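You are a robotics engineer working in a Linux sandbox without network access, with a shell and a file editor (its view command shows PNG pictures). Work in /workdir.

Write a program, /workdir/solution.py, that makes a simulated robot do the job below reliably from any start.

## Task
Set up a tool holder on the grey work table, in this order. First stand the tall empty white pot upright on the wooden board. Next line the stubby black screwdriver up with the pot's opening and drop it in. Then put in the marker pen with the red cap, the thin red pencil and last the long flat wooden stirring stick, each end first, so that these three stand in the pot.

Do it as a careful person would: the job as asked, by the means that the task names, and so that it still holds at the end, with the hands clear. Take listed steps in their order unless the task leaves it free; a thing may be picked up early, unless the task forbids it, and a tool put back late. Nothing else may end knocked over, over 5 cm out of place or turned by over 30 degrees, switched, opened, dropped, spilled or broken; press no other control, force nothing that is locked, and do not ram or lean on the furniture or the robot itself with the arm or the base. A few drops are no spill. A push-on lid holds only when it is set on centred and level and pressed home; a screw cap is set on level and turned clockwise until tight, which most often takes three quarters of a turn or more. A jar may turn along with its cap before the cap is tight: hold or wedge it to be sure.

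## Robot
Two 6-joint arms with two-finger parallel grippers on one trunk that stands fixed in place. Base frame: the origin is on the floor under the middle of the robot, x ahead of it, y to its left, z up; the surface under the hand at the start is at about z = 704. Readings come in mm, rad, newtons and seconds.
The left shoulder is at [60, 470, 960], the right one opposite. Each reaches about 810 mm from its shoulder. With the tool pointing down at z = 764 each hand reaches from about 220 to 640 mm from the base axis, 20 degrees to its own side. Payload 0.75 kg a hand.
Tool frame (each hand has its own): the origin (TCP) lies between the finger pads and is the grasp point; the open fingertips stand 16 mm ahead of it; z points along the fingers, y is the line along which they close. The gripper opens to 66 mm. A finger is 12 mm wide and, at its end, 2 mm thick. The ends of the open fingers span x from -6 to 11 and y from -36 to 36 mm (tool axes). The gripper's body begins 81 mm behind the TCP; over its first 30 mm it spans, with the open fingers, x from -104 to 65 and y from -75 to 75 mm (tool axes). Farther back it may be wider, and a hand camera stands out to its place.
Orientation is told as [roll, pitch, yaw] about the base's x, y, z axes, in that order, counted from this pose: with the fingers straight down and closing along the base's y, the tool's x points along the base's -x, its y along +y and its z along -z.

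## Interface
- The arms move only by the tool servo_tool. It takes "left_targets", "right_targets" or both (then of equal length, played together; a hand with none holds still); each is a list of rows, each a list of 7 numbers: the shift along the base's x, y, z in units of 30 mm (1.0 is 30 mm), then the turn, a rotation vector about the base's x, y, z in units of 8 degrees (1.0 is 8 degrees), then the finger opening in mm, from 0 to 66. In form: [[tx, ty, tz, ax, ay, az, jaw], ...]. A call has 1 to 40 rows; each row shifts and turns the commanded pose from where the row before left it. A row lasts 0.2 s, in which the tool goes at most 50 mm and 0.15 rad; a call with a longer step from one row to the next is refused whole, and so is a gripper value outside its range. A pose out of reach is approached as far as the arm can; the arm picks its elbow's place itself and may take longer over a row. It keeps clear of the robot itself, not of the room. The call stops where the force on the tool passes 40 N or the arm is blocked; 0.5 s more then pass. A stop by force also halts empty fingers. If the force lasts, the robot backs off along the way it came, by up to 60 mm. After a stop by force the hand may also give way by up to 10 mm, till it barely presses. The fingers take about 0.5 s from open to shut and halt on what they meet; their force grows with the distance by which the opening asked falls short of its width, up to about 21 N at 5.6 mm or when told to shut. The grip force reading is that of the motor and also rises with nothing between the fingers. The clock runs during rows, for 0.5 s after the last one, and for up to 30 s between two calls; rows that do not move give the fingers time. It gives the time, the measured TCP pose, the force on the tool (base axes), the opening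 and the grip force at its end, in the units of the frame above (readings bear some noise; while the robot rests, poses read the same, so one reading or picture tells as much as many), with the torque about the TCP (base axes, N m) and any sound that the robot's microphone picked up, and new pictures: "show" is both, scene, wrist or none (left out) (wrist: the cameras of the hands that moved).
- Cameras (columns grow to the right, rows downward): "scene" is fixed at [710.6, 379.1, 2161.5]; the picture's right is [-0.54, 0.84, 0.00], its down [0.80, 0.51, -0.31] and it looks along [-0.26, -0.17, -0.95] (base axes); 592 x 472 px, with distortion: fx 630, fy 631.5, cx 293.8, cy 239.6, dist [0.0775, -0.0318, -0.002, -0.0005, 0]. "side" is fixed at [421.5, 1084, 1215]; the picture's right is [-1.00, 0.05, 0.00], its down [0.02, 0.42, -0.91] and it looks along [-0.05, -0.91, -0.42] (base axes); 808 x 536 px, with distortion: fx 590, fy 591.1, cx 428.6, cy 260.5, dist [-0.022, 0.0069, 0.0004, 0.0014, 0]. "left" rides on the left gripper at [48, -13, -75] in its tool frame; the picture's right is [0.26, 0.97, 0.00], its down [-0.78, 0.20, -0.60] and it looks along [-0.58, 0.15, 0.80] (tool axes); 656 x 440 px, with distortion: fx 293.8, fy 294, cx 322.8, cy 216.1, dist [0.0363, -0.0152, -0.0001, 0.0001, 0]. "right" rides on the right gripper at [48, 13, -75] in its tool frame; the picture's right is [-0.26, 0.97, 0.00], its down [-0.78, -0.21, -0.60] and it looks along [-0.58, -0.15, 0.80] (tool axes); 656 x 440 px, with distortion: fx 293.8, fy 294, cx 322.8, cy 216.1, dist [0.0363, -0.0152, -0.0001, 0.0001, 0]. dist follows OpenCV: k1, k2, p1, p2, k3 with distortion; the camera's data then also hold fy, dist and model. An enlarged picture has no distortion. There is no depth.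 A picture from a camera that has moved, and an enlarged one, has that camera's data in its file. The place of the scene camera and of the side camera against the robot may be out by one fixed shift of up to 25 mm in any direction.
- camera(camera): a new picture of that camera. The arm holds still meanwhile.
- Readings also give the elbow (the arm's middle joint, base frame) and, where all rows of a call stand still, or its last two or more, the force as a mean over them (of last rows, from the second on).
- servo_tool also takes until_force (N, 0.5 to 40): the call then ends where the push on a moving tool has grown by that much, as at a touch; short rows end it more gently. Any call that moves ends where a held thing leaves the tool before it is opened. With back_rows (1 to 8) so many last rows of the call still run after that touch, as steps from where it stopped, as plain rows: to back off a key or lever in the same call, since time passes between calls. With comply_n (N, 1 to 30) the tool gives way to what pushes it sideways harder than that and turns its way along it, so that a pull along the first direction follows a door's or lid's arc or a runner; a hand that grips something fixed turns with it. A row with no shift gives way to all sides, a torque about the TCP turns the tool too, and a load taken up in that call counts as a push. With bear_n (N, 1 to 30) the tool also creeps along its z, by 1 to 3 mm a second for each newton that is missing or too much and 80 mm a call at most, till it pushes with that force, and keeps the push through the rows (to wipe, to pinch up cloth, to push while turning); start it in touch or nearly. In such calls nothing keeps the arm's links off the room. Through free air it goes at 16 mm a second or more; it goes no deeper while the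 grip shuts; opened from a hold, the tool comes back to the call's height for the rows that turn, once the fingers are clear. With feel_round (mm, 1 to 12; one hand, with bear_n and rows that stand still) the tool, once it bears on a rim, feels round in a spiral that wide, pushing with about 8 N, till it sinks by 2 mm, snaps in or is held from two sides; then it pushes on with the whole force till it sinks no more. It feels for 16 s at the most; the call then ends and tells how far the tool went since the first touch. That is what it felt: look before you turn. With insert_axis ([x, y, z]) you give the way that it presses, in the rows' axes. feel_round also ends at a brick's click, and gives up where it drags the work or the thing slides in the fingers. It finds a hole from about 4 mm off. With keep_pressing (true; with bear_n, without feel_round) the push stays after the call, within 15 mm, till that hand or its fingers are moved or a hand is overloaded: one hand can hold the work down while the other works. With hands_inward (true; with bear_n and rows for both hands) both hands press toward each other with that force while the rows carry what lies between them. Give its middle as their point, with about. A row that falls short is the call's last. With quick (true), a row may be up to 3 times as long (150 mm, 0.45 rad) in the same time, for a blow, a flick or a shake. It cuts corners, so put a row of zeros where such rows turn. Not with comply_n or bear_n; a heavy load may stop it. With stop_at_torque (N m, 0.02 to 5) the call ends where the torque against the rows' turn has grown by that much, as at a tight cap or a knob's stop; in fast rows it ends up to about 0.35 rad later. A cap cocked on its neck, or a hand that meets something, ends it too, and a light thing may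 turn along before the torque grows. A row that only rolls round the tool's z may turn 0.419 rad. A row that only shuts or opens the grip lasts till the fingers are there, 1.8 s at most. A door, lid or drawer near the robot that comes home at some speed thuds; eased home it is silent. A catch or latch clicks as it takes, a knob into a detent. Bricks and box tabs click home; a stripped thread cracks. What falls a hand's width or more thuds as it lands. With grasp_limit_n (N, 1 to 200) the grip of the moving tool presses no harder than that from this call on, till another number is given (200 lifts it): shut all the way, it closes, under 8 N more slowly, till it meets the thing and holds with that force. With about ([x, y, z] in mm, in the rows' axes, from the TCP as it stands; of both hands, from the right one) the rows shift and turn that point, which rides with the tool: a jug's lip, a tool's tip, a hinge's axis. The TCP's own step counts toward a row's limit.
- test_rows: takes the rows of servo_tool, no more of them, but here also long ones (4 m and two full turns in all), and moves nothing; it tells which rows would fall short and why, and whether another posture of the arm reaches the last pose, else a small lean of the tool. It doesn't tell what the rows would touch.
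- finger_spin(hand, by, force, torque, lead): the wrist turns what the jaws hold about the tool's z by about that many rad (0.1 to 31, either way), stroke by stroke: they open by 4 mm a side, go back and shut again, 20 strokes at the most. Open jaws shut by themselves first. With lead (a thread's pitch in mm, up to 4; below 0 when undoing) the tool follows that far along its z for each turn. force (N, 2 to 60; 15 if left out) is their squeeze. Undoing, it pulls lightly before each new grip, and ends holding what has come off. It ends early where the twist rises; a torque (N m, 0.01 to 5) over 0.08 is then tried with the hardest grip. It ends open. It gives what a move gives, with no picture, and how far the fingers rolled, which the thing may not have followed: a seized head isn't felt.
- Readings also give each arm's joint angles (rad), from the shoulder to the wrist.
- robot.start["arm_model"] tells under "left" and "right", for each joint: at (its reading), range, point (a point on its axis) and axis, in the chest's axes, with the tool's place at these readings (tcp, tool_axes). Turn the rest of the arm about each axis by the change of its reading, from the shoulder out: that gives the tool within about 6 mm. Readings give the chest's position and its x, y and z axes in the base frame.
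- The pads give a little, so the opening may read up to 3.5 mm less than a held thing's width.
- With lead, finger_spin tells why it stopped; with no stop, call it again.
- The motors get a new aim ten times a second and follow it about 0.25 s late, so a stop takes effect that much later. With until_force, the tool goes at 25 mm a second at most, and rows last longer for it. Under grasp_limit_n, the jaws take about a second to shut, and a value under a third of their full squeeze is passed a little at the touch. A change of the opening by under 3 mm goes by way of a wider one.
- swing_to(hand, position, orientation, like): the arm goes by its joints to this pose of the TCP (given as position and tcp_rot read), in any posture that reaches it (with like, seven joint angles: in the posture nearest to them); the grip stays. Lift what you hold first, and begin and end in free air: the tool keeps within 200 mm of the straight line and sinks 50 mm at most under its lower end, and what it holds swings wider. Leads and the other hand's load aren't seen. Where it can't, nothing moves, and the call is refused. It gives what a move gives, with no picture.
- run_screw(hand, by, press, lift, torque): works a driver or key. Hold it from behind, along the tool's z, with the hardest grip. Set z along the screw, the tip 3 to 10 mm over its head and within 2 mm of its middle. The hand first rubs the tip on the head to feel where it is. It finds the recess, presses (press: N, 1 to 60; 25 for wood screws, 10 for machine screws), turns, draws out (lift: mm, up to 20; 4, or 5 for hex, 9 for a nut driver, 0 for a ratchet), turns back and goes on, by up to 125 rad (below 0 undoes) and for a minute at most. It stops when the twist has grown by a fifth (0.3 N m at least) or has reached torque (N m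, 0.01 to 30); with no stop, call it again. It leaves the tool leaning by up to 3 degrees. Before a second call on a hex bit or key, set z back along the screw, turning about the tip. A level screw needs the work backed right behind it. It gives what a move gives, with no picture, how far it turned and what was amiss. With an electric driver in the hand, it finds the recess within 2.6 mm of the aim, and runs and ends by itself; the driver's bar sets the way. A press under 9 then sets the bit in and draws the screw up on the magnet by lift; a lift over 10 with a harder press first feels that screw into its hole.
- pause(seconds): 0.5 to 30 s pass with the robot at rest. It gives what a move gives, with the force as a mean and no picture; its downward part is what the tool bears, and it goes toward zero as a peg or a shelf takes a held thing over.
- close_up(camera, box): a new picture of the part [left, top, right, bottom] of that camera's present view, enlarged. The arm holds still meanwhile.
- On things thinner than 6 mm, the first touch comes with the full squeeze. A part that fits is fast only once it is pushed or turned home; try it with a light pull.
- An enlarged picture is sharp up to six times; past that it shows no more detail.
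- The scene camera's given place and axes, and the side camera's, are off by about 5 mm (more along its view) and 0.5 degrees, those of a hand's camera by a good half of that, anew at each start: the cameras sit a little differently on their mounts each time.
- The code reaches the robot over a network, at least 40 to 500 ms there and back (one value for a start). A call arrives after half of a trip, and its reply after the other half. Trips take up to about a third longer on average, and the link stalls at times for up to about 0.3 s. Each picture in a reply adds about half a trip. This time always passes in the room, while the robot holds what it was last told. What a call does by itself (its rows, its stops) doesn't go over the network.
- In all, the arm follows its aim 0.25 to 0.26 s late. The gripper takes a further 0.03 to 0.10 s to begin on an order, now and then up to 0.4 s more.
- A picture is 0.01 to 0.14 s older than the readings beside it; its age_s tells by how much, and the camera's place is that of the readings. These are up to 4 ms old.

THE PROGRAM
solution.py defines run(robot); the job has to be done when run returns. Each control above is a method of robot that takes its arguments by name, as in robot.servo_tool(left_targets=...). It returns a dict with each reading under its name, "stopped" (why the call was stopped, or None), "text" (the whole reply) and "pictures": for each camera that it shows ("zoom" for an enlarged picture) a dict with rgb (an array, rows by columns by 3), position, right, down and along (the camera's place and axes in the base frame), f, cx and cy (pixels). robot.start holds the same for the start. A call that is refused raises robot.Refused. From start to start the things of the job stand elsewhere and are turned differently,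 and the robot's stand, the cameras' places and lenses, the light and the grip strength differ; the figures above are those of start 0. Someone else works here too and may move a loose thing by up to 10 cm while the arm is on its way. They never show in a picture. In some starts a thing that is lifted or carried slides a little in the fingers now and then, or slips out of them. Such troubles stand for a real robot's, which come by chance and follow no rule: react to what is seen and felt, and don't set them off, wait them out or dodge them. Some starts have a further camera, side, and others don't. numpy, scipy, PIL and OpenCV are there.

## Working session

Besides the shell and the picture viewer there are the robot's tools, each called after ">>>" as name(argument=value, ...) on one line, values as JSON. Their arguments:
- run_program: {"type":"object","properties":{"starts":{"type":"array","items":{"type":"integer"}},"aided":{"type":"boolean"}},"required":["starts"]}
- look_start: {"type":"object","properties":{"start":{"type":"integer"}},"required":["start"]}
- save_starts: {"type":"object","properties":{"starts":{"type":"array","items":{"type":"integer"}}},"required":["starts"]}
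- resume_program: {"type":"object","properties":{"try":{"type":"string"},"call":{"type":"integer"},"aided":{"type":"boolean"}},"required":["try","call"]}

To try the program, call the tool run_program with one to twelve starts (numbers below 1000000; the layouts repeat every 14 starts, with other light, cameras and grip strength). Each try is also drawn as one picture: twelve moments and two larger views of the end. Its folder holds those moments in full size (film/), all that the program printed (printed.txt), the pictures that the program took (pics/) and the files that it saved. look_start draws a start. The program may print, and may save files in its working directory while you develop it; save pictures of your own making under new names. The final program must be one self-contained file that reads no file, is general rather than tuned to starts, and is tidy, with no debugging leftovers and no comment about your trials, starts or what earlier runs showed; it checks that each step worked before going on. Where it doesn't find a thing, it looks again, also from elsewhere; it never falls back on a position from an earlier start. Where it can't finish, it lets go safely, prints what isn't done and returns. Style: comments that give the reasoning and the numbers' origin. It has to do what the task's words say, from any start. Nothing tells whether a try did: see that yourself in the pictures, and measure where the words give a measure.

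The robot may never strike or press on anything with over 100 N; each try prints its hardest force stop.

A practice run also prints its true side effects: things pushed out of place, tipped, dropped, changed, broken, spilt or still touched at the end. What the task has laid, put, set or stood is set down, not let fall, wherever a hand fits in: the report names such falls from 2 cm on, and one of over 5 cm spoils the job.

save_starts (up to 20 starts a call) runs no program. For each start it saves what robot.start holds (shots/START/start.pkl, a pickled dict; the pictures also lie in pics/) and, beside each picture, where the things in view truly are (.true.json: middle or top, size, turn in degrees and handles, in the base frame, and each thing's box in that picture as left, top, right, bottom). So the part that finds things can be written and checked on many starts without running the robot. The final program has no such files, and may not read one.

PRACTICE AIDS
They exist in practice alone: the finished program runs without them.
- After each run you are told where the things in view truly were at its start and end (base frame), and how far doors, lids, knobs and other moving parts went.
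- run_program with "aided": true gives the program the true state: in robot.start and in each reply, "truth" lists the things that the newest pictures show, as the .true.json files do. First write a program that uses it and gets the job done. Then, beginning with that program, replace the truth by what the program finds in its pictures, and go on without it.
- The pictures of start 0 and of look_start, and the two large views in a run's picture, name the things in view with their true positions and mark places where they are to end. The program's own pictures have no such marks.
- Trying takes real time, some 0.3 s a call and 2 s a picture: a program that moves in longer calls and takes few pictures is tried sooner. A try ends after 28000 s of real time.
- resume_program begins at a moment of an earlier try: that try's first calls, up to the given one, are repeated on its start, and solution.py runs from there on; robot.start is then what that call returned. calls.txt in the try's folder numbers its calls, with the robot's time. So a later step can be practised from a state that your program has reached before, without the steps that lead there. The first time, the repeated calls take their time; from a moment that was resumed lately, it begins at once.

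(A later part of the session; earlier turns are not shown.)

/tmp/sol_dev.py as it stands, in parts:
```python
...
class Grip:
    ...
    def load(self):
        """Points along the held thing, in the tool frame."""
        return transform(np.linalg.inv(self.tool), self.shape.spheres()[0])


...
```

```bash
cd /workdir; cat > /tmp/sw2.py <<'E'
import pickle,glob,numpy as np
np.set_printoptions(precision=2,suppress=True,linewidth=200)
for f in sorted(glob.glob('runs/*/log.pkl')):
    try: L=pickle.load(open(f,'rb'))
    except Exception as e: print(f,e); continue
    if isinstance(L,tuple): L=L[0]
    last=None;n=0
    for e in L:
        try: nme,k,r=e
        except: break
        if nme=='swing_to' and 'like' in k:
            n+=1
            h=k['hand']; q=np.delete(k['like'],2)
            if min(last[h+'_position'][2],k['position'][2])<815:
                print(f[5:16],h[0],np.delete(last[h+'_joint angles'],2),np.round(last[h+'_position']),'->',q,np.round(k['position']),'w',last[h+'_gripper_width'],'REFUSED' if 'refused' in r else '%.1fs'%(r['t']-last['t']))
        if 'left_position' in r: last=r
E
python3 /tmp/sw2.py; grep -B4 REFUSED runs/006_start1/notes.txt runs/007_start1/notes.txt | cut -c1-220 | head -30
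```

```text
005_start3/ r [0.12 0.47 1.66 0.28 1.27 0.75] [ 448. -369.  854.] -> [ 0.37  0.44  1.94 -0.5   0.9   1.45] [ 437. -405.  804.] w 66.0 2.5s
005_start3/ r [ 0.37  0.48  1.94 -0.49  0.9   1.45] [ 431. -407.  790.] -> [ 0.61  0.4   2.23 -1.28  0.52  2.15] [ 425. -330.  786.] w 66.0 1.7s
005_start3/ r [ 0.59  0.38  2.26 -1.34  0.48  2.13] [ 424. -332.  788.] -> [ 0.72  0.3   2.04 -1.03  0.54  0.6 ] [ 454. -238.  863.] w 33.0 2.3s
005_start3/ l [ 1.24  0.3   2.23  0.55 -0.33 -0.36] [245.  34. 862.] -> [ 1.24  0.46  2.23  0.54 -0.34 -0.34] [238.  55. 787.] w 66.1 REFUSED
009_start0/ r [0.54 0.43 1.71 0.38 1.23 0.92] [ 362. -209.  861.] -> [0.62 0.75 1.42 0.25 1.37 0.46] [ 376. -184.  793.] w 66.3 1.8s
009_start0/ r [0.63 0.76 1.4  0.24 1.39 0.45] [ 375. -183.  792.] -> [0.63 0.66 1.4  0.24 1.39 0.45] [ 387. -174.  835.] w 32.6 1.4s
009_start0/ r [0.63 0.71 1.4  0.24 1.39 0.45] [ 382. -178.  814.] -> [ 0.84  0.34  1.35  0.32  0.49 -0.38] [ 451.   10. 1075.] w 32.6 2.1s
009_start0/ r [0.62 0.55 1.55 0.39 1.26 1.02] [ 370. -161.  854.] -> [ 0.89  0.53  1.77 -0.24  0.97  1.52] [ 347. -180.  794.] w 65.8 3.5s
009_start0/ r [ 0.89  0.55  1.76 -0.24  0.97  1.51] [ 346. -182.  789.] -> [ 1.16  0.52  1.99 -0.88  0.68  2.01] [ 311. -136.  777.] w 65.8 1.7s
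009_start0/ r [ 1.15  0.54  2.   -0.91  0.65  2.  ] [ 312. -138.  769.] -> [ 1.15  0.26  2.   -0.91  0.65  2.  ] [ 327. -104.  886.] w 19.2 1.8s
009_start0/ r [0.37 0.79 1.12 0.38 1.43 1.09] [ 504. -222.  846.] -> [ 0.53  0.66  1.56 -0.3   0.87 -0.29] [ 503. -262.  788.] w 65.8 3.8s
009_start0/ r [ 0.53  0.7   1.55 -0.3   0.88 -0.28] [ 496. -266.  767.] -> [ 0.7   0.53  1.99 -0.98  0.31 -1.67] [ 446. -212.  772.] w 65.8 2.0s
009_start0/ r [ 0.7   0.55  1.98 -0.97  0.31 -1.69] [ 446. -212.  763.] -> [ 0.8   0.58  1.59 -0.88  0.53 -0.79] [ 511. -118.  858.] w 6.0 2.3s
009_start0/ l [-0.38  0.47  1.7   0.29  1.22  0.79] [446. 564. 845.] -> [-0.39  0.4   2.01  0.61  0.75  1.16] [445. 544. 805.] w 66.3 2.3s
009_start0/ l [-0.39  0.44  2.01  0.61  0.76  1.15] [440. 541. 790.] -> [-0.4   0.33  2.33  0.93  0.29  1.53] [399. 566. 772.] w 66.3 1.5s
009_start0/ l [-0.41  0.36  2.31  0.85  0.3   1.59] [395. 568. 762.] -> [-0.04  0.23  2.19  0.96  0.13  0.84] [504. 467. 854.] w 21.1 REFUSED
009_start0/ l [-0.41  0.36  2.31  0.85  0.3   1.59] [395. 568. 762.] -> [-0.41  0.34  2.32  0.92  0.3   1.52] [400. 568. 772.] w 21.1 1.8s
009_start0/ l [-0.41  0.23  2.32  0.61  0.41  1.84] [391. 565. 801.] -> [-0.35 -0.13  2.11  0.3   0.99  0.93] [389. 538. 957.] w 65.9 1.6s
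009_start0/ l [-0.39  0.44  1.81  0.37  1.1   0.98] [438. 557. 833.] -> [-0.4   0.39  2.07  0.64  0.7   1.24] [436. 546. 800.] w 65.9 2.3s
009_start0/ l [-0.4   0.43  2.06  0.64  0.7   1.24] [431. 544. 786.] -> [-0.41  0.34  2.33  0.92  0.3   1.5 ] [398. 567. 772.] w 65.9 1.4s
009_start0/ l [-0.41  0.35  2.33  0.86  0.3   1.57] [392. 565. 763.] -> [0.09 0.18 2.16 1.01 0.06 0.58] [522. 417. 892.] w 21.1 REFUSED
009_start0/ l [-0.41  0.35  2.33  0.86  0.3   1.57] [392. 565. 763.] -> [-0.41  0.33  2.34  0.93  0.29  1.5 ] [397. 565. 772.] w 21.1 1.7s
009_start0/ l [-0.41  0.2   2.33  0.62  0.41  1.83] [390. 562. 808.] -> [-0.35 -0.15  2.12  0.3   0.99  0.92] [387. 536. 959.] w 65.9 1.6s
009_start0/ l [-0.39  0.44  1.8   0.37  1.1   0.98] [440. 556. 832.] -> [-0.39  0.39  2.06  0.64  0.7   1.25] [439. 545. 800.] w 65.9 2.3s
009_start0/ l [-0.39  0.43  2.05  0.63  0.71  1.25] [434. 542. 786.] -> [-0.4   0.34  2.32  0.91  0.3   1.52] [403. 565. 772.] w 65.9 1.3s
009_start0/ l [-0.39  0.36  2.32  0.88  0.29  1.57] [398. 561. 763.] -> [0.1  0.18 2.16 1.01 0.06 0.58] [524. 412. 892.] w 21.2 REFUSED
009_start0/ l [-0.39  0.36  2.32  0.88  0.29  1.57] [398. 561. 763.] -> [-0.39  0.34  2.33  0.92  0.29  1.54] [402. 563. 772.] w 21.2 1.7s
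009_start0/ l [-0.39  0.24  2.32  0.63  0.4   1.83] [394. 560. 797.] -> [-0.34 -0.13  2.11  0.31  0.98  0.93] [392. 534. 956.] w 66.1 1.6s
009_start15 r [ 0.07  0.2   2.49 -1.59 -0.5   0.65] [ 375. -352.  812.] -> [ 0.07  0.27  2.5  -1.6  -0.5   0.65] [ 361. -353.  789.] w 66.1 1.0s
009_start15 r [ 0.08  0.21  2.47 -1.63 -0.5   0.68] [ 377. -348.  813.] -> [ 0.08  0.28  2.48 -1.63 -0.51  0.67] [ 363. -349.  789.] w 65.9 1.0s
009_start15 r [ 0.09  0.31  2.49 -1.55 -0.49  0.64] [ 360. -347.  780.] -> [ 0.37  0.35  2.08 -0.94 -0.07  1.28] [ 512. -282.  847.] w 34.0 REFUSED
009_start15 r [ 0.09  0.31  2.49 -1.55 -0.49  0.64] [ 360. -347.  780.] -> [ 0.09  0.27  2.5  -1.55 -0.49  0.65] [ 361. -348.  789.] w 34.0 1.5s
009_start15 r [ 0.09  0.2   2.49 -1.7  -0.5   0.82] [ 362. -347.  807.] -> [-0.03 -0.03  2.29 -1.14  0.2   0.54] [ 481. -520.  933.] w 65.6 1.6s
009_start15 r [ 0.11  0.2   2.48 -1.54 -0.47  0.67] [ 378. -344.  813.] -> [ 0.11  0.28  2.49 -1.53 -0.48  0.65] [ 365. -345.  789.] w 65.6 1.0s
009_start15 r [ 0.13  0.3   2.51 -1.41 -0.46  0.61] [ 360. -340.  782.] -> [ 0.4   0.34  2.1  -0.84 -0.05  1.26] [ 503. -275.  844.] w 33.8 REFUSED
009_start15 r [ 0.13  0.3   2.51 -1.41 -0.46  0.61] [ 360. -340.  782.] -> [ 0.13  0.26  2.52 -1.42 -0.45  0.61] [ 363. -343.  790.] w 33.8 1.4s
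009_start15 r [ 0.13  0.2   2.51 -1.61 -0.45  0.83] [ 364. -342.  806.] -> [-0.01 -0.03  2.3  -1.08  0.23  0.54] [ 474. -514.  927.] w 65.7 1.7s
009_start9/ r [0.11 0.17 2.11 0.25 1.14 0.47] [ 339. -393.  861.] -> [ 0.41  0.19  2.29 -0.29  0.84 -0.23] [ 322. -402.  813.] w 65.9 2.4s
009_start9/ r [ 0.41  0.2   2.29 -0.28  0.85 -0.23] [ 322. -402.  813.] -> [ 0.71  0.21  2.47 -0.83  0.55 -0.93] [ 312. -354.  787.] w 65.9 1.7s
009_start9/ r [ 0.71  0.24  2.46 -0.8   0.56 -0.94] [ 307. -356.  781.] -> [ 0.85  0.38  1.96 -0.79  0.8  -0.12] [ 408. -229.  838.] w 32.4 2.4s
runs/006_start1/notes.txt-  #141 servo_tool r 2 t224.6 [ 364. -350.  726.] [ 0.17  0.49  2.4  -1.51 -0.34 -2.53] F [-7. -3.  7.] w 33.7 
runs/006_start1/notes.txt-width 33.7
runs/006_start1/notes.txt-  #142 servo_tool r 8 t227.0 [ 365. -350.  780.] [ 0.17  0.28  2.4  -2.07 -0.39 -1.94] F [ 11.   3. -11.] w 33.7 
runs/006_start1/notes.txt-  #143 camera {'camera': 'right'}
runs/006_start1/notes.txt:#144 swing_to REFUSED it found no way there; nothing moved
--
runs/006_start1/notes.txt-  #163 servo_tool r 2 t260.5 [ 368. -350.  725.] [ 0.17  0.49  2.39 -1.54 -0.34 -2.52] F [-6. -2.  8.] w 33.5 
runs/006_start1/notes.txt-width 33.5
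runs/006_start1/notes.txt-  #164 servo_tool r 9 t263.1 [ 366. -351.  782.] [ 0.17  0.28  2.4  -2.09 -0.39 -1.93] F [ 11.   3. -11.] w 33.5 
runs/006_start1/notes.txt-  #165 camera {'camera': 'right'}
runs/006_start1/notes.txt:#166 swing_to REFUSED it found no way there; nothing moved
--
runs/006_start1/notes.txt-  #185 servo_tool r 2 t296.4 [ 366. -352.  726.] [ 0.17  0.49  2.4  -1.48 -0.34 -2.54] F [-6. -3.  6.] w 33.8 
runs/006_start1/notes.txt-width 33.8
runs/006_start1/notes.txt-  #186 servo_tool r 8 t298.8 [ 365. -352.  780.] [ 0.17  0.28  2.41 -2.06 -0.38 -1.93] F [  9.   2. -11.] w 33.8 
runs/006_start1/notes.txt-  #187 camera {'camera': 'right'}
runs/006_start1/notes.txt:#188 swing_to REFUSED it found no way there; nothing moved
```

```bash
cd /workdir; cut -c1-170 runs/009_start0/notes.txt | grep -v "swing_to [lr] 0" | grep -v "camera {" | grep -v "^survey" | awk '/putting in the screwdriver/{p=1} p' | sed -n 1,105p
```

```text
===== putting in the screwdriver
board check 0.31051498651504517 [0.8] [471.13  50.6  710.  ]
close look screwdriver 0.9980692567769438 (array([ 351.87, -184.03,  720.5 ]), array([-1.  , -0.09,  0.  ]))
PLAN screwdriver right cost 3.88 end 1 fall 0 slant 25 goal [451.24  21.48 835.33] [-0.17 -0.3  -0.94]
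  #87 servo_tool r 1 t118.8 [ 374. -185.  790.] [0.62 0.75 1.42 0.25 1.37 0.46] F [-12.  -9.   1.] w 66.3  
low look 0.9570526629686356 [-1.43 -0.74  0.  ] 0.03378950974914516
  #89 servo_tool r 3 t120.5 [ 374. -183.  760.] [0.63 0.81 1.41 0.24 1.32 0.43] F [-13. -10.   5.] w 61.8  
  #90 servo_tool r 1 t121.5 [ 376. -182.  755.] [0.63 0.83 1.4  0.24 1.31 0.43] F [-12.  -9.   6.] w 61.8  
  #91 servo_tool r 7 t123.6 [ 376. -182.  729.] [0.63 0.88 1.4  0.25 1.25 0.41] F [-10.  -7.   6.] w 61.8  
touch 1.1774263782209573 [ 0.4   0.75 -1.11]
  #92 servo_tool r 2 t125.5 [ 375. -182.  728.] [0.63 0.89 1.4  0.25 1.25 0.41] F [-13. -10.   7.] w 32.6  
width 32.6
HELD stubby screwdriver middle off (tool axes) [-0.13 -1.24 -1.04] tilt 6 expected 0 z [702.0, 739.0]
  #94 servo_tool r 9 t128.4 [ 373. -184.  776.] [0.63 0.79 1.4  0.24 1.37 0.45] F [  8.   6. -10.] w 32.6  
  #95 servo_tool r 3 t129.8 [ 375. -183.  792.] [0.63 0.76 1.4  0.24 1.39 0.45] F [ 1.  1. -9.] w 32.6  
HELD stubby screwdriver middle off (tool axes) [-0.88 -2.54 -1.  ] tilt 7 expected 1 z [766.0, 804.0]
  #100 servo_tool r 1 t135.4 [457.  16. 942.] [ 0.84  0.55  1.36  0.31  0.5  -0.38] F [-10. -12.  -1.] w 32.6  
  #101 servo_tool r 1 t136.4 [459.  19. 948.] [ 0.84  0.55  1.34  0.32  0.5  -0.38] F [-10. -10.  -2.] w 32.6  
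  #102 close_up {'camera': 'scene', 'box': [118, 156, 327, 365]}
HELD stubby screwdriver middle off (tool axes) [-1.3  -3.82 -1.37] tilt 70 expected 70 z [874.0, 976.0]
hover pot 0.9573142 [453.  27. 716.] [455.  28. 716.]
HELD stubby screwdriver middle off (tool axes) [-1.3  -3.82 -1.37] tilt 70 expected 70 z [874.0, 976.0]
  #104 servo_tool r 2 t138.4 [459.  20. 944.] [ 0.84  0.55  1.37  0.35  0.45 -0.43] F [3. 3. 5.] w 32.6  
  #105 servo_tool r 2 t139.6 [459.  17. 930.] [ 0.84  0.56  1.38  0.34  0.43 -0.41] F [4. 2. 5.] w 32.6  
  #106 servo_tool r 11 t142.5 [458.  17. 889.] [ 0.84  0.62  1.42  0.43  0.36 -0.51] F [3. 3. 5.] w 32.6  
  #107 servo_tool r 8 t144.8 [458.  17. 859.] [ 0.84  0.68  1.44  0.53  0.29 -0.61] F [3. 3. 5.] w 32.6  
insert -0.05561721731100988 [-0.8   0.67 -0.06]
  #108 servo_tool r 4 t147.0 [458.  17. 859.] [ 0.84  0.68  1.44  0.54  0.29 -0.62] F [-1. -0.  0.] w 47.7  
  #109 servo_tool r 8 t149.4 [444.  -5. 878.] [ 0.83  0.57  1.54  0.49  0.31 -0.58] F [12. 12. -7.] w 47.7  
  #110 servo_tool r 4 t150.9 [444.  -6. 916.] [ 0.83  0.51  1.5   0.36  0.42 -0.44] F [-1. -1. -9.] w 47.7  
  #111 servo_tool r 2 t152.2 [444.  -7. 917.] [ 0.83  0.51  1.5   0.37  0.43 -0.45] F [ 2.  3. -6.] w 65.8  
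TRUE mixing pot [461.0, 33.0, 781.0] yaw 19.0 tilt 0 [716.0, 846.0]
TRUE stubby screwdriver [463.0, 36.0, 736.0] yaw -119.0 tilt 0 [720.0, 753.0]
refind pot 0.95071757 [459.  35. 716.]
in pot screwdriver 0.5195390731096268 [456.89  42.48 736.5 ] [-0.53 -0.85  0.  ]
===== putting in the marker
board check 0.2905885800719261 [0.75] [445.15  78.08 710.  ]
close look marker 0.9984308775747195 (array([ 362.59, -133.04,  713.  ]), array([-1.  ,  0.09,  0.  ]))
PLAN marker right cost 3.22 end -1 fall 0 slant -31 goal [488.87  38.39 788.04] [0.15 0.09 0.99]
  #129 servo_tool r 1 t178.1 [ 310. -137.  771.] [ 1.16  0.54  1.98 -0.88  0.68  2.01] F [ 6. 13. -8.] w 65.8  
  #130 servo_tool r 1 t179.1 [ 310. -135.  777.] [ 1.16  0.52  1.99 -0.88  0.67  2.01] F [ 5. 13. -8.] w 65.8  
low look 0.7466122237965465 [-13.45  -1.     0.  ] 0.03906480522277435
  #132 servo_tool r 4 t181.0 [ 313. -132.  756.] [ 1.16  0.57  2.   -0.99  0.6   2.11] F [1. 4. 4.] w 45.7  
  #133 servo_tool r 2 t182.2 [ 312. -138.  741.] [ 1.16  0.61  2.   -1.02  0.6   2.15] F [0. 0. 5.] w 45.7  
  #134 servo_tool r 7 t184.3 [ 310. -142.  722.] [ 1.16  0.66  2.   -1.07  0.58  2.21] F [ 1. -2.  0.] w 46.6 stopped in row 7 (right hand): TOUCH 
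touch 1.4408863953624405 [ 0.56 -4.26 -2.02]
  #135 servo_tool r 2 t185.6 [ 309. -141.  722.] [ 1.16  0.66  2.   -1.05  0.58  2.19] F [-2. -4.  1.] w 19.2  
width 19.2
HELD marker pen middle off (tool axes) [-2.97  0.59  2.98] tilt 1 expected 0 z [704.0, 722.0]
  #137 servo_tool r 7 t188.1 [ 312. -138.  769.] [ 1.15  0.54  2.   -0.91  0.65  2.  ] F [  5.  11. -11.] w 19.2  
HELD marker pen middle off (tool axes) [-2.66 -0.26  2.55] tilt 1 expected 0 z [751.0, 771.0]
  #144 servo_tool r 1 t198.0 [494.  34. 992.] [ 1.02  0.79  0.8  -0.68  1.02 -2.17] F [ 6. 12.  5.] w 18.3  
  #145 servo_tool r 1 t199.1 [494.  34. 994.] [ 1.02  0.79  0.79 -0.67  1.03 -2.19] F [-12. -20.  -6.] w 18.3  
  #146 servo_tool r 1 t200.0 [495.  34. 996.] [ 1.02  0.79  0.79 -0.68  1.02 -2.17] F [10. 17.  4.] w 18.3  
  #147 close_up {'camera': 'scene', 'box': [120, 159, 329, 368]}
HELD marker pen middle off (tool axes) [-0.73  3.17  5.84] tilt 80 expected 80 z [871.0, 1009.0]
hover pot 0.9749615 [458.  34. 716.] [459.  35. 716.]
HELD marker pen middle off (tool axes) [-0.73  3.17  5.84] tilt 80 expected 80 z [871.0, 1009.0]
  #149 servo_tool r 2 t202.0 [495.  34. 976.] [ 1.02  0.79  0.85 -0.7   0.98 -2.13] F [11. 20.  4.] w 18.3  
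  #150 servo_tool r 1 t202.9 [494.  34. 976.] [ 1.02  0.79  0.85 -0.7   0.97 -2.12] F [10. 19.  1.] w 18.3  
  #151 servo_tool r 1 t203.9 [494.  34. 976.] [ 1.02  0.78  0.86 -0.7   0.97 -2.12] F [ 6.  8. -4.] w 18.3  
  #152 servo_tool r 27 t205.3 [494.  34. 974.] [ 1.02  0.78  0.86 -0.71  0.97 -2.11] F [ 8. 11.  3.] w 18.3 stopped in row 3 (right hand): TOUCH 
  #153 servo_tool r 27 t206.5 [493.  33. 962.] [ 1.02  0.78  0.9  -0.73  0.94 -2.08] F [3. 5. 1.] w 18.3 stopped in row 2 (right hand): TOUCH 
  #154 servo_tool r 31 t207.7 [493.  33. 958.] [ 1.02  0.78  0.92 -0.74  0.92 -2.06] F [10. 16.  2.] w 18.3 stopped in row 2 (right hand): TOUCH 
  #155 servo_tool r 30 t214.4 [493.  32. 858.] [ 1.02  0.89  1.08 -0.95  0.73 -1.77] F [ 0. -0.  5.] w 18.2  
insert 17.799704555089534 [-1.87 -0.01 17.8 ]
  #156 servo_tool r 4 t216.8 [493.  31. 858.] [ 1.02  0.89  1.08 -0.95  0.73 -1.77] F [ -6. -12.   1.] w 32.6  
  #157 servo_tool r 8 t219.1 [466.  25. 868.] [ 1.06  0.81  1.19 -0.94  0.76 -1.76] F [13. 19. -8.] w 32.6  
  #158 servo_tool r 4 t220.6 [464.  23. 906.] [ 1.06  0.75  1.16 -0.86  0.83 -1.87] F [-0. -2. -9.] w 32.6  
  #159 servo_tool r 2 t222.0 [464.  23. 908.] [ 1.06  0.75  1.15 -0.85  0.83 -1.87] F [-1. -1. -8.] w 65.8  
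TRUE mixing pot [459.0, 35.0, 781.0] yaw 20.0 tilt 0 [716.0, 846.0]
TRUE stubby screwdriver [461.0, 38.0, 736.0] yaw -118.0 tilt 0 [720.0, 753.0]
TRUE marker pen [454.0, 35.0, 769.0] yaw 126.0 tilt 124 [715.0, 823.0]
refind pot 0.94418466 [456.  38. 716.]
in pot screwdriver 0.6904157847166061 [469.45  40.82 736.5 ] [-0.07 -1.    0.  ]
in pot marker 0.3999999761581421 [447.48  41.82 774.38] [-0.42  0.56  0.71]
===== putting in the pencil
board check 0.19374999403953552 [0.77] [508.04  38.62 710.  ]
close look pencil 0.731249988079071 (array([ 500.61, -192.88,  708.  ]), array([-0.98, -0.18,  0.  ]))
PLAN pencil right cost 1.71 end -1 fall 0 slant 30 goal [501.22  37.69 805.75] [0.13 0.03 0.99]
  #172 servo_tool r 2 t242.1 [ 446. -210.  771.] [ 0.7   0.53  1.99 -0.98  0.3  -1.68] F [ 9.  6. -9.] w 65.8  
low look 0.731249988079071 [0.62 0.38 0.  ] 0.0015157964865393433
  #174 servo_tool r 3 t243.8 [ 449. -210.  752.] [ 0.7   0.58  1.99 -1.25  0.27 -1.4 ] F [-4. -2.  6.] w 34.0  
  #175 servo_tool r 2 t245.0 [ 444. -214.  735.] [ 0.7   0.62  1.99 -1.28  0.27 -1.36] F [-8. -6.  7.] w 34.0  
  #176 servo_tool r 1 t246.0 [ 446. -213.  736.] [ 0.7   0.63  1.98 -1.27  0.27 -1.37] F [-9. -7.  6.] w 34.0  
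  #177 servo_tool r 6 t248.2 [ 448. -213.  719.] [ 0.7   0.68  1.97 -1.41  0.27 -1.23] F [ 1. -1. -1.] w 33.6 stopped in row 6 (right hand): TOUCH 
touch -1.7549943380989816 [-0.04  0.56  2.  ]
  #178 servo_tool r 2 t249.6 [ 448. -213.  719.] [ 0.7   0.68  1.97 -1.4   0.27 -1.24] F [ 0. -1. -0.] w 6.0  
width 6.0
HELD pencil middle off (tool axes) [ 3.72  2.04 -0.08] tilt 3 expected 0 z [704.0, 712.0]
  #180 servo_tool r 7 t252.1 [ 446. -212.  763.] [ 0.7   0.55  1.98 -0.97  0.31 -1.69] F [  9.   7. -12.] w 6.0  
HELD pencil middle off (tool axes) [ 3.62  2.12 -0.47] tilt 5 expected 1 z [747.0, 757.0]
  #186 servo_tool r 1 t260.1 [ 501.   29. 1019.] [ 1.01  0.74  0.82 -0.69  0.99  1.  ] F [ -6. -10.   0.] w 5.4  
  #187 close_up {'camera': 'scene', 'box': [122, 159, 331, 368]}
HELD pencil middle off (tool axes) [ 1.57 -3.04  3.65] tilt 85 expected 82 z [875.0, 1047.0]
hover pot 0.9773033 [456.  36. 716.] [456.  38. 716.]
HELD pencil middle off (tool axes) [ 1.57 -3.04  3.65] tilt 85 expected 82 z [875.0, 1047.0]
  #189 servo_tool r 2 t262.2 [501.  30. 999.] [ 1.01  0.74  0.89 -0.73  0.93  1.06] F [ 6. 10.  4.] w 5.4  
  #190 servo_tool r 28 t268.5 [499.  27. 898.] [ 1.01  0.81  1.12 -0.95  0.71  1.37] F [3. 4. 5.] w 5.4  
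  #191 servo_tool r 10 t270.5 [499.  25. 874.] [ 1.01  0.84  1.12 -0.96  0.71  1.39] F [ 1. -0. -4.] w 5.4 stopped in row 6 (right hand): TOUCH 
  #192 servo_tool r 4 t271.8 [500.  25. 876.] [ 1.01  0.84  1.11 -0.96  0.71  1.39] F [2. 5. 1.] w 5.4 stopped in row 3 (right hand): TOUCH 
insert 14.734237839148136 [-2.05 -2.57 14.73]
  #193 servo_tool r 4 t273.7 [500.  26. 878.] [ 1.01  0.84  1.11 -0.96  0.71  1.4 ] F [1. 2. 2.] w 19.7  
  #194 servo_tool r 8 t276.1 [476.  19. 896.] [ 1.04  0.75  1.21 -0.96  0.74  1.4 ] F [11. 16. -7.] w 19.7  
  #195 servo_tool r 4 t277.6 [475.  18. 936.] [ 1.04  0.7   1.16 -0.87  0.81  1.28] F [ 0. -2. -9.] w 19.7  
```

```bash
cd /workdir; grep -v "#" runs/009_start6/notes.txt | cut -c1-200; ls runs/009_start6/pics | grep png | head -20 | tr '\n' ' '; echo; ls runs/009_start0/pics | grep png | tr '\n' ' '; cat dev/mont.py dev/common.py
```

```text
===== calibrating
calib [ 1.82  2.48  2.31 85.81  1.85  1.63  0.42  0.21  0.29  0.78  0.17  0.42]
board [ 396.18 -131.77  710.  ] 2.4102309965239437
!!!!! calibrating: the views of the board disagree
===== calibrating
calib [ 1.86  2.65  2.23 86.    1.89  1.8   0.46  0.2   0.31  0.72  0.21  0.44]
board [ 396.99 -131.42  710.  ] 2.540466333009124
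!!!!! calibrating: the views of the board disagree
===== calibrating
calib [ 2.84  1.8   2.06 79.53  3.08  2.03  0.48  0.22  0.24  0.69  0.2   0.52]
board [ 396.93 -131.59  710.  ] 1.8168362886327292
!!!!! calibrating: the views of the board disagree
000_left.png 000_right.png 000_scene.png 000_side.png 007_scene.png 012_left.png 014_left.png 018_left.png 023_left.png 026_left.png 030_left.png 039_right.png 043_right.png 048_right.png 051_right.png 055_right.png 059_right.png 064_scene.png 069_left.png 071_left.png 
000_left.png 000_right.png 000_scene.png 000_side.png 007_scene.png 010_left.png 014_left.png 018_left.png 021_left.png 025_left.png 029_left.png 037_right.png 040_right.png 044_right.png 047_right.png 051_right.png 055_right.png 060_scene.png 061_zoom.png 062_scene.png 067_left.png 070_left.png 083_zoom.png 095_left.png 100_scene.png 103_right.png 107_right.png 113_right.png 116_right.png 123_zoom.png 124_right.png 142_left.png 146_scene.png 150_right.png 156_right.png 162_right.png 164_right.png 174_zoom.png 175_right.png 190_right.png 194_scene.png 198_right.png 203_right.png 209_right.png 211_right.png 218_zoom.png 219_right.png 237_left.png 241_scene.png 244_left.png 248_left.png 254_left.png 256_left.png 268_scene.png 272_left.png 276_left.png 280_left.png 286_left.png 288_left.png 301_scene.png 305_left.png 309_left.png 313_left.png 319_left.png 321_left.png 333_scene.png import sys,cv2,numpy as np
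def mont(files,out,cols=3,w=640,h=480,labels=None):
    ims=[]
    for i,f in enumerate(files):
        im=cv2.imread(f) if isinstance(f,str) else f
        if im is None: im=np.zeros((h,w,3),np.uint8)
        s=min(w/im.shape[1],h/im.shape[0])
        im=cv2.resize(im,None,fx=s,fy=s,interpolation=cv2.INTER_AREA if s<1 else cv2.INTER_CUBIC)
        c=np.zeros((h,w,3),np.uint8); c[:min(h,im.shape[0]),:min(w,im.shape[1])]=im[:h,:w]
        lab=labels[i] if labels else (f[-40:] if isinstance(f,str) else str(i))
        cv2.putText(c,lab,(5,15),0,0.5,(0,255,255),1)
        ims.append(c)
    while len(ims)%cols: ims.append(np.zeros((h,w,3),np.uint8))
    cv2.imwrite(out,np.vstack([np.hstack(ims[i:i+cols]) for i in range(0,len(ims),cols)]))
if __name__=='__main__':
    mont(sys.argv[3:],sys.argv[1],int(sys.argv[2]))
import pickle,json,glob,os,sys,numpy as np,cv2
sys.path.insert(0,'/workdir/dev'); sys.path.insert(0,'/workdir')
from mont import mont
np.set_printoptions(precision=2,suppress=True,linewidth=160)
def load(s):
    d=pickle.load(open(f'/workdir/shots/{s}/start.pkl','rb'))
    T={}
    for f in glob.glob(f'/workdir/shots/{s}/pics/*.true.json'):
        for t in json.load(open(f))['things']: T[t['name']]=t
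    return d,T
def proj(p,X):
    X=np.atleast_2d(X)-p['position']; R=np.array([p['right'],p['down'],p['along']])
    c=X@R.T; x=c[:,0]/c[:,2]; y=c[:,1]/c[:,2]
    k=p.get('dist'); 
    if k is not None:
        r=x*x+y*y; g=1+k[0]*r+k[1]*r*r+k[4]*r**3
        x,y=x*g+2*k[2]*x*y+k[3]*(r+2*x*x),y*g+k[2]*(r+2*y*y)+2*k[3]*x*y
    return np.c_[p['f']*x+p['cx'],p.get('fy',p['f'])*y+p['cy']]
def rect(t,z=None):
    a=np.radians(t['yaw']); u=np.array([np.cos(a),np.sin(a),0]); v=np.array([-u[1],u[0],0]); c=np.array(t['centre'],float)
    if z is not None: c[2]=z
    return np.array([c+u*i*t['size'][0]/2+v*j*t['size'][1]/2 for i,j in((1,1),(-1,1),(-1,-1),(1,-1))])
def circ(c,r,z,n=48):
    a=np.linspace(0,2*np.pi,n); return np.c_[c[0]+r*np.cos(a),c[1]+r*np.sin(a),np.full(n,z)]
def draw(p,T):
    im=p['rgb'][:,:,::-1].copy()
    for n,t in T.items():
        if n=='mixing pot': L=[circ(t['centre'],66.5,t['foot_top_z'][1])]
        elif n=='sample board': L=[rect(t,716)]
        elif 'size' in t: L=[rect(t)]
        else: continue
        for P in L: cv2.polylines(im,[(proj(p,P)*16).astype(np.int32)],True,(255,0,255),1,cv2.LINE_AA,4)
    return im
```

```bash
cd /workdir; P=runs/009_start0/pics; python3 dev/mont.py /tmp/m.png 3 $P/124_right.png $P/142_left.png $P/175_right.png $P/190_right.png $P/219_right.png $P/237_left.png; P=runs/009_start6/pics; python3 dev/mont.py /tmp/m2.png 3 $P/012_left.png $P/014_left.png $P/018_left.png $P/023_left.png $P/026_left.png $P/030_left.png
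```

```text
(no output)
```

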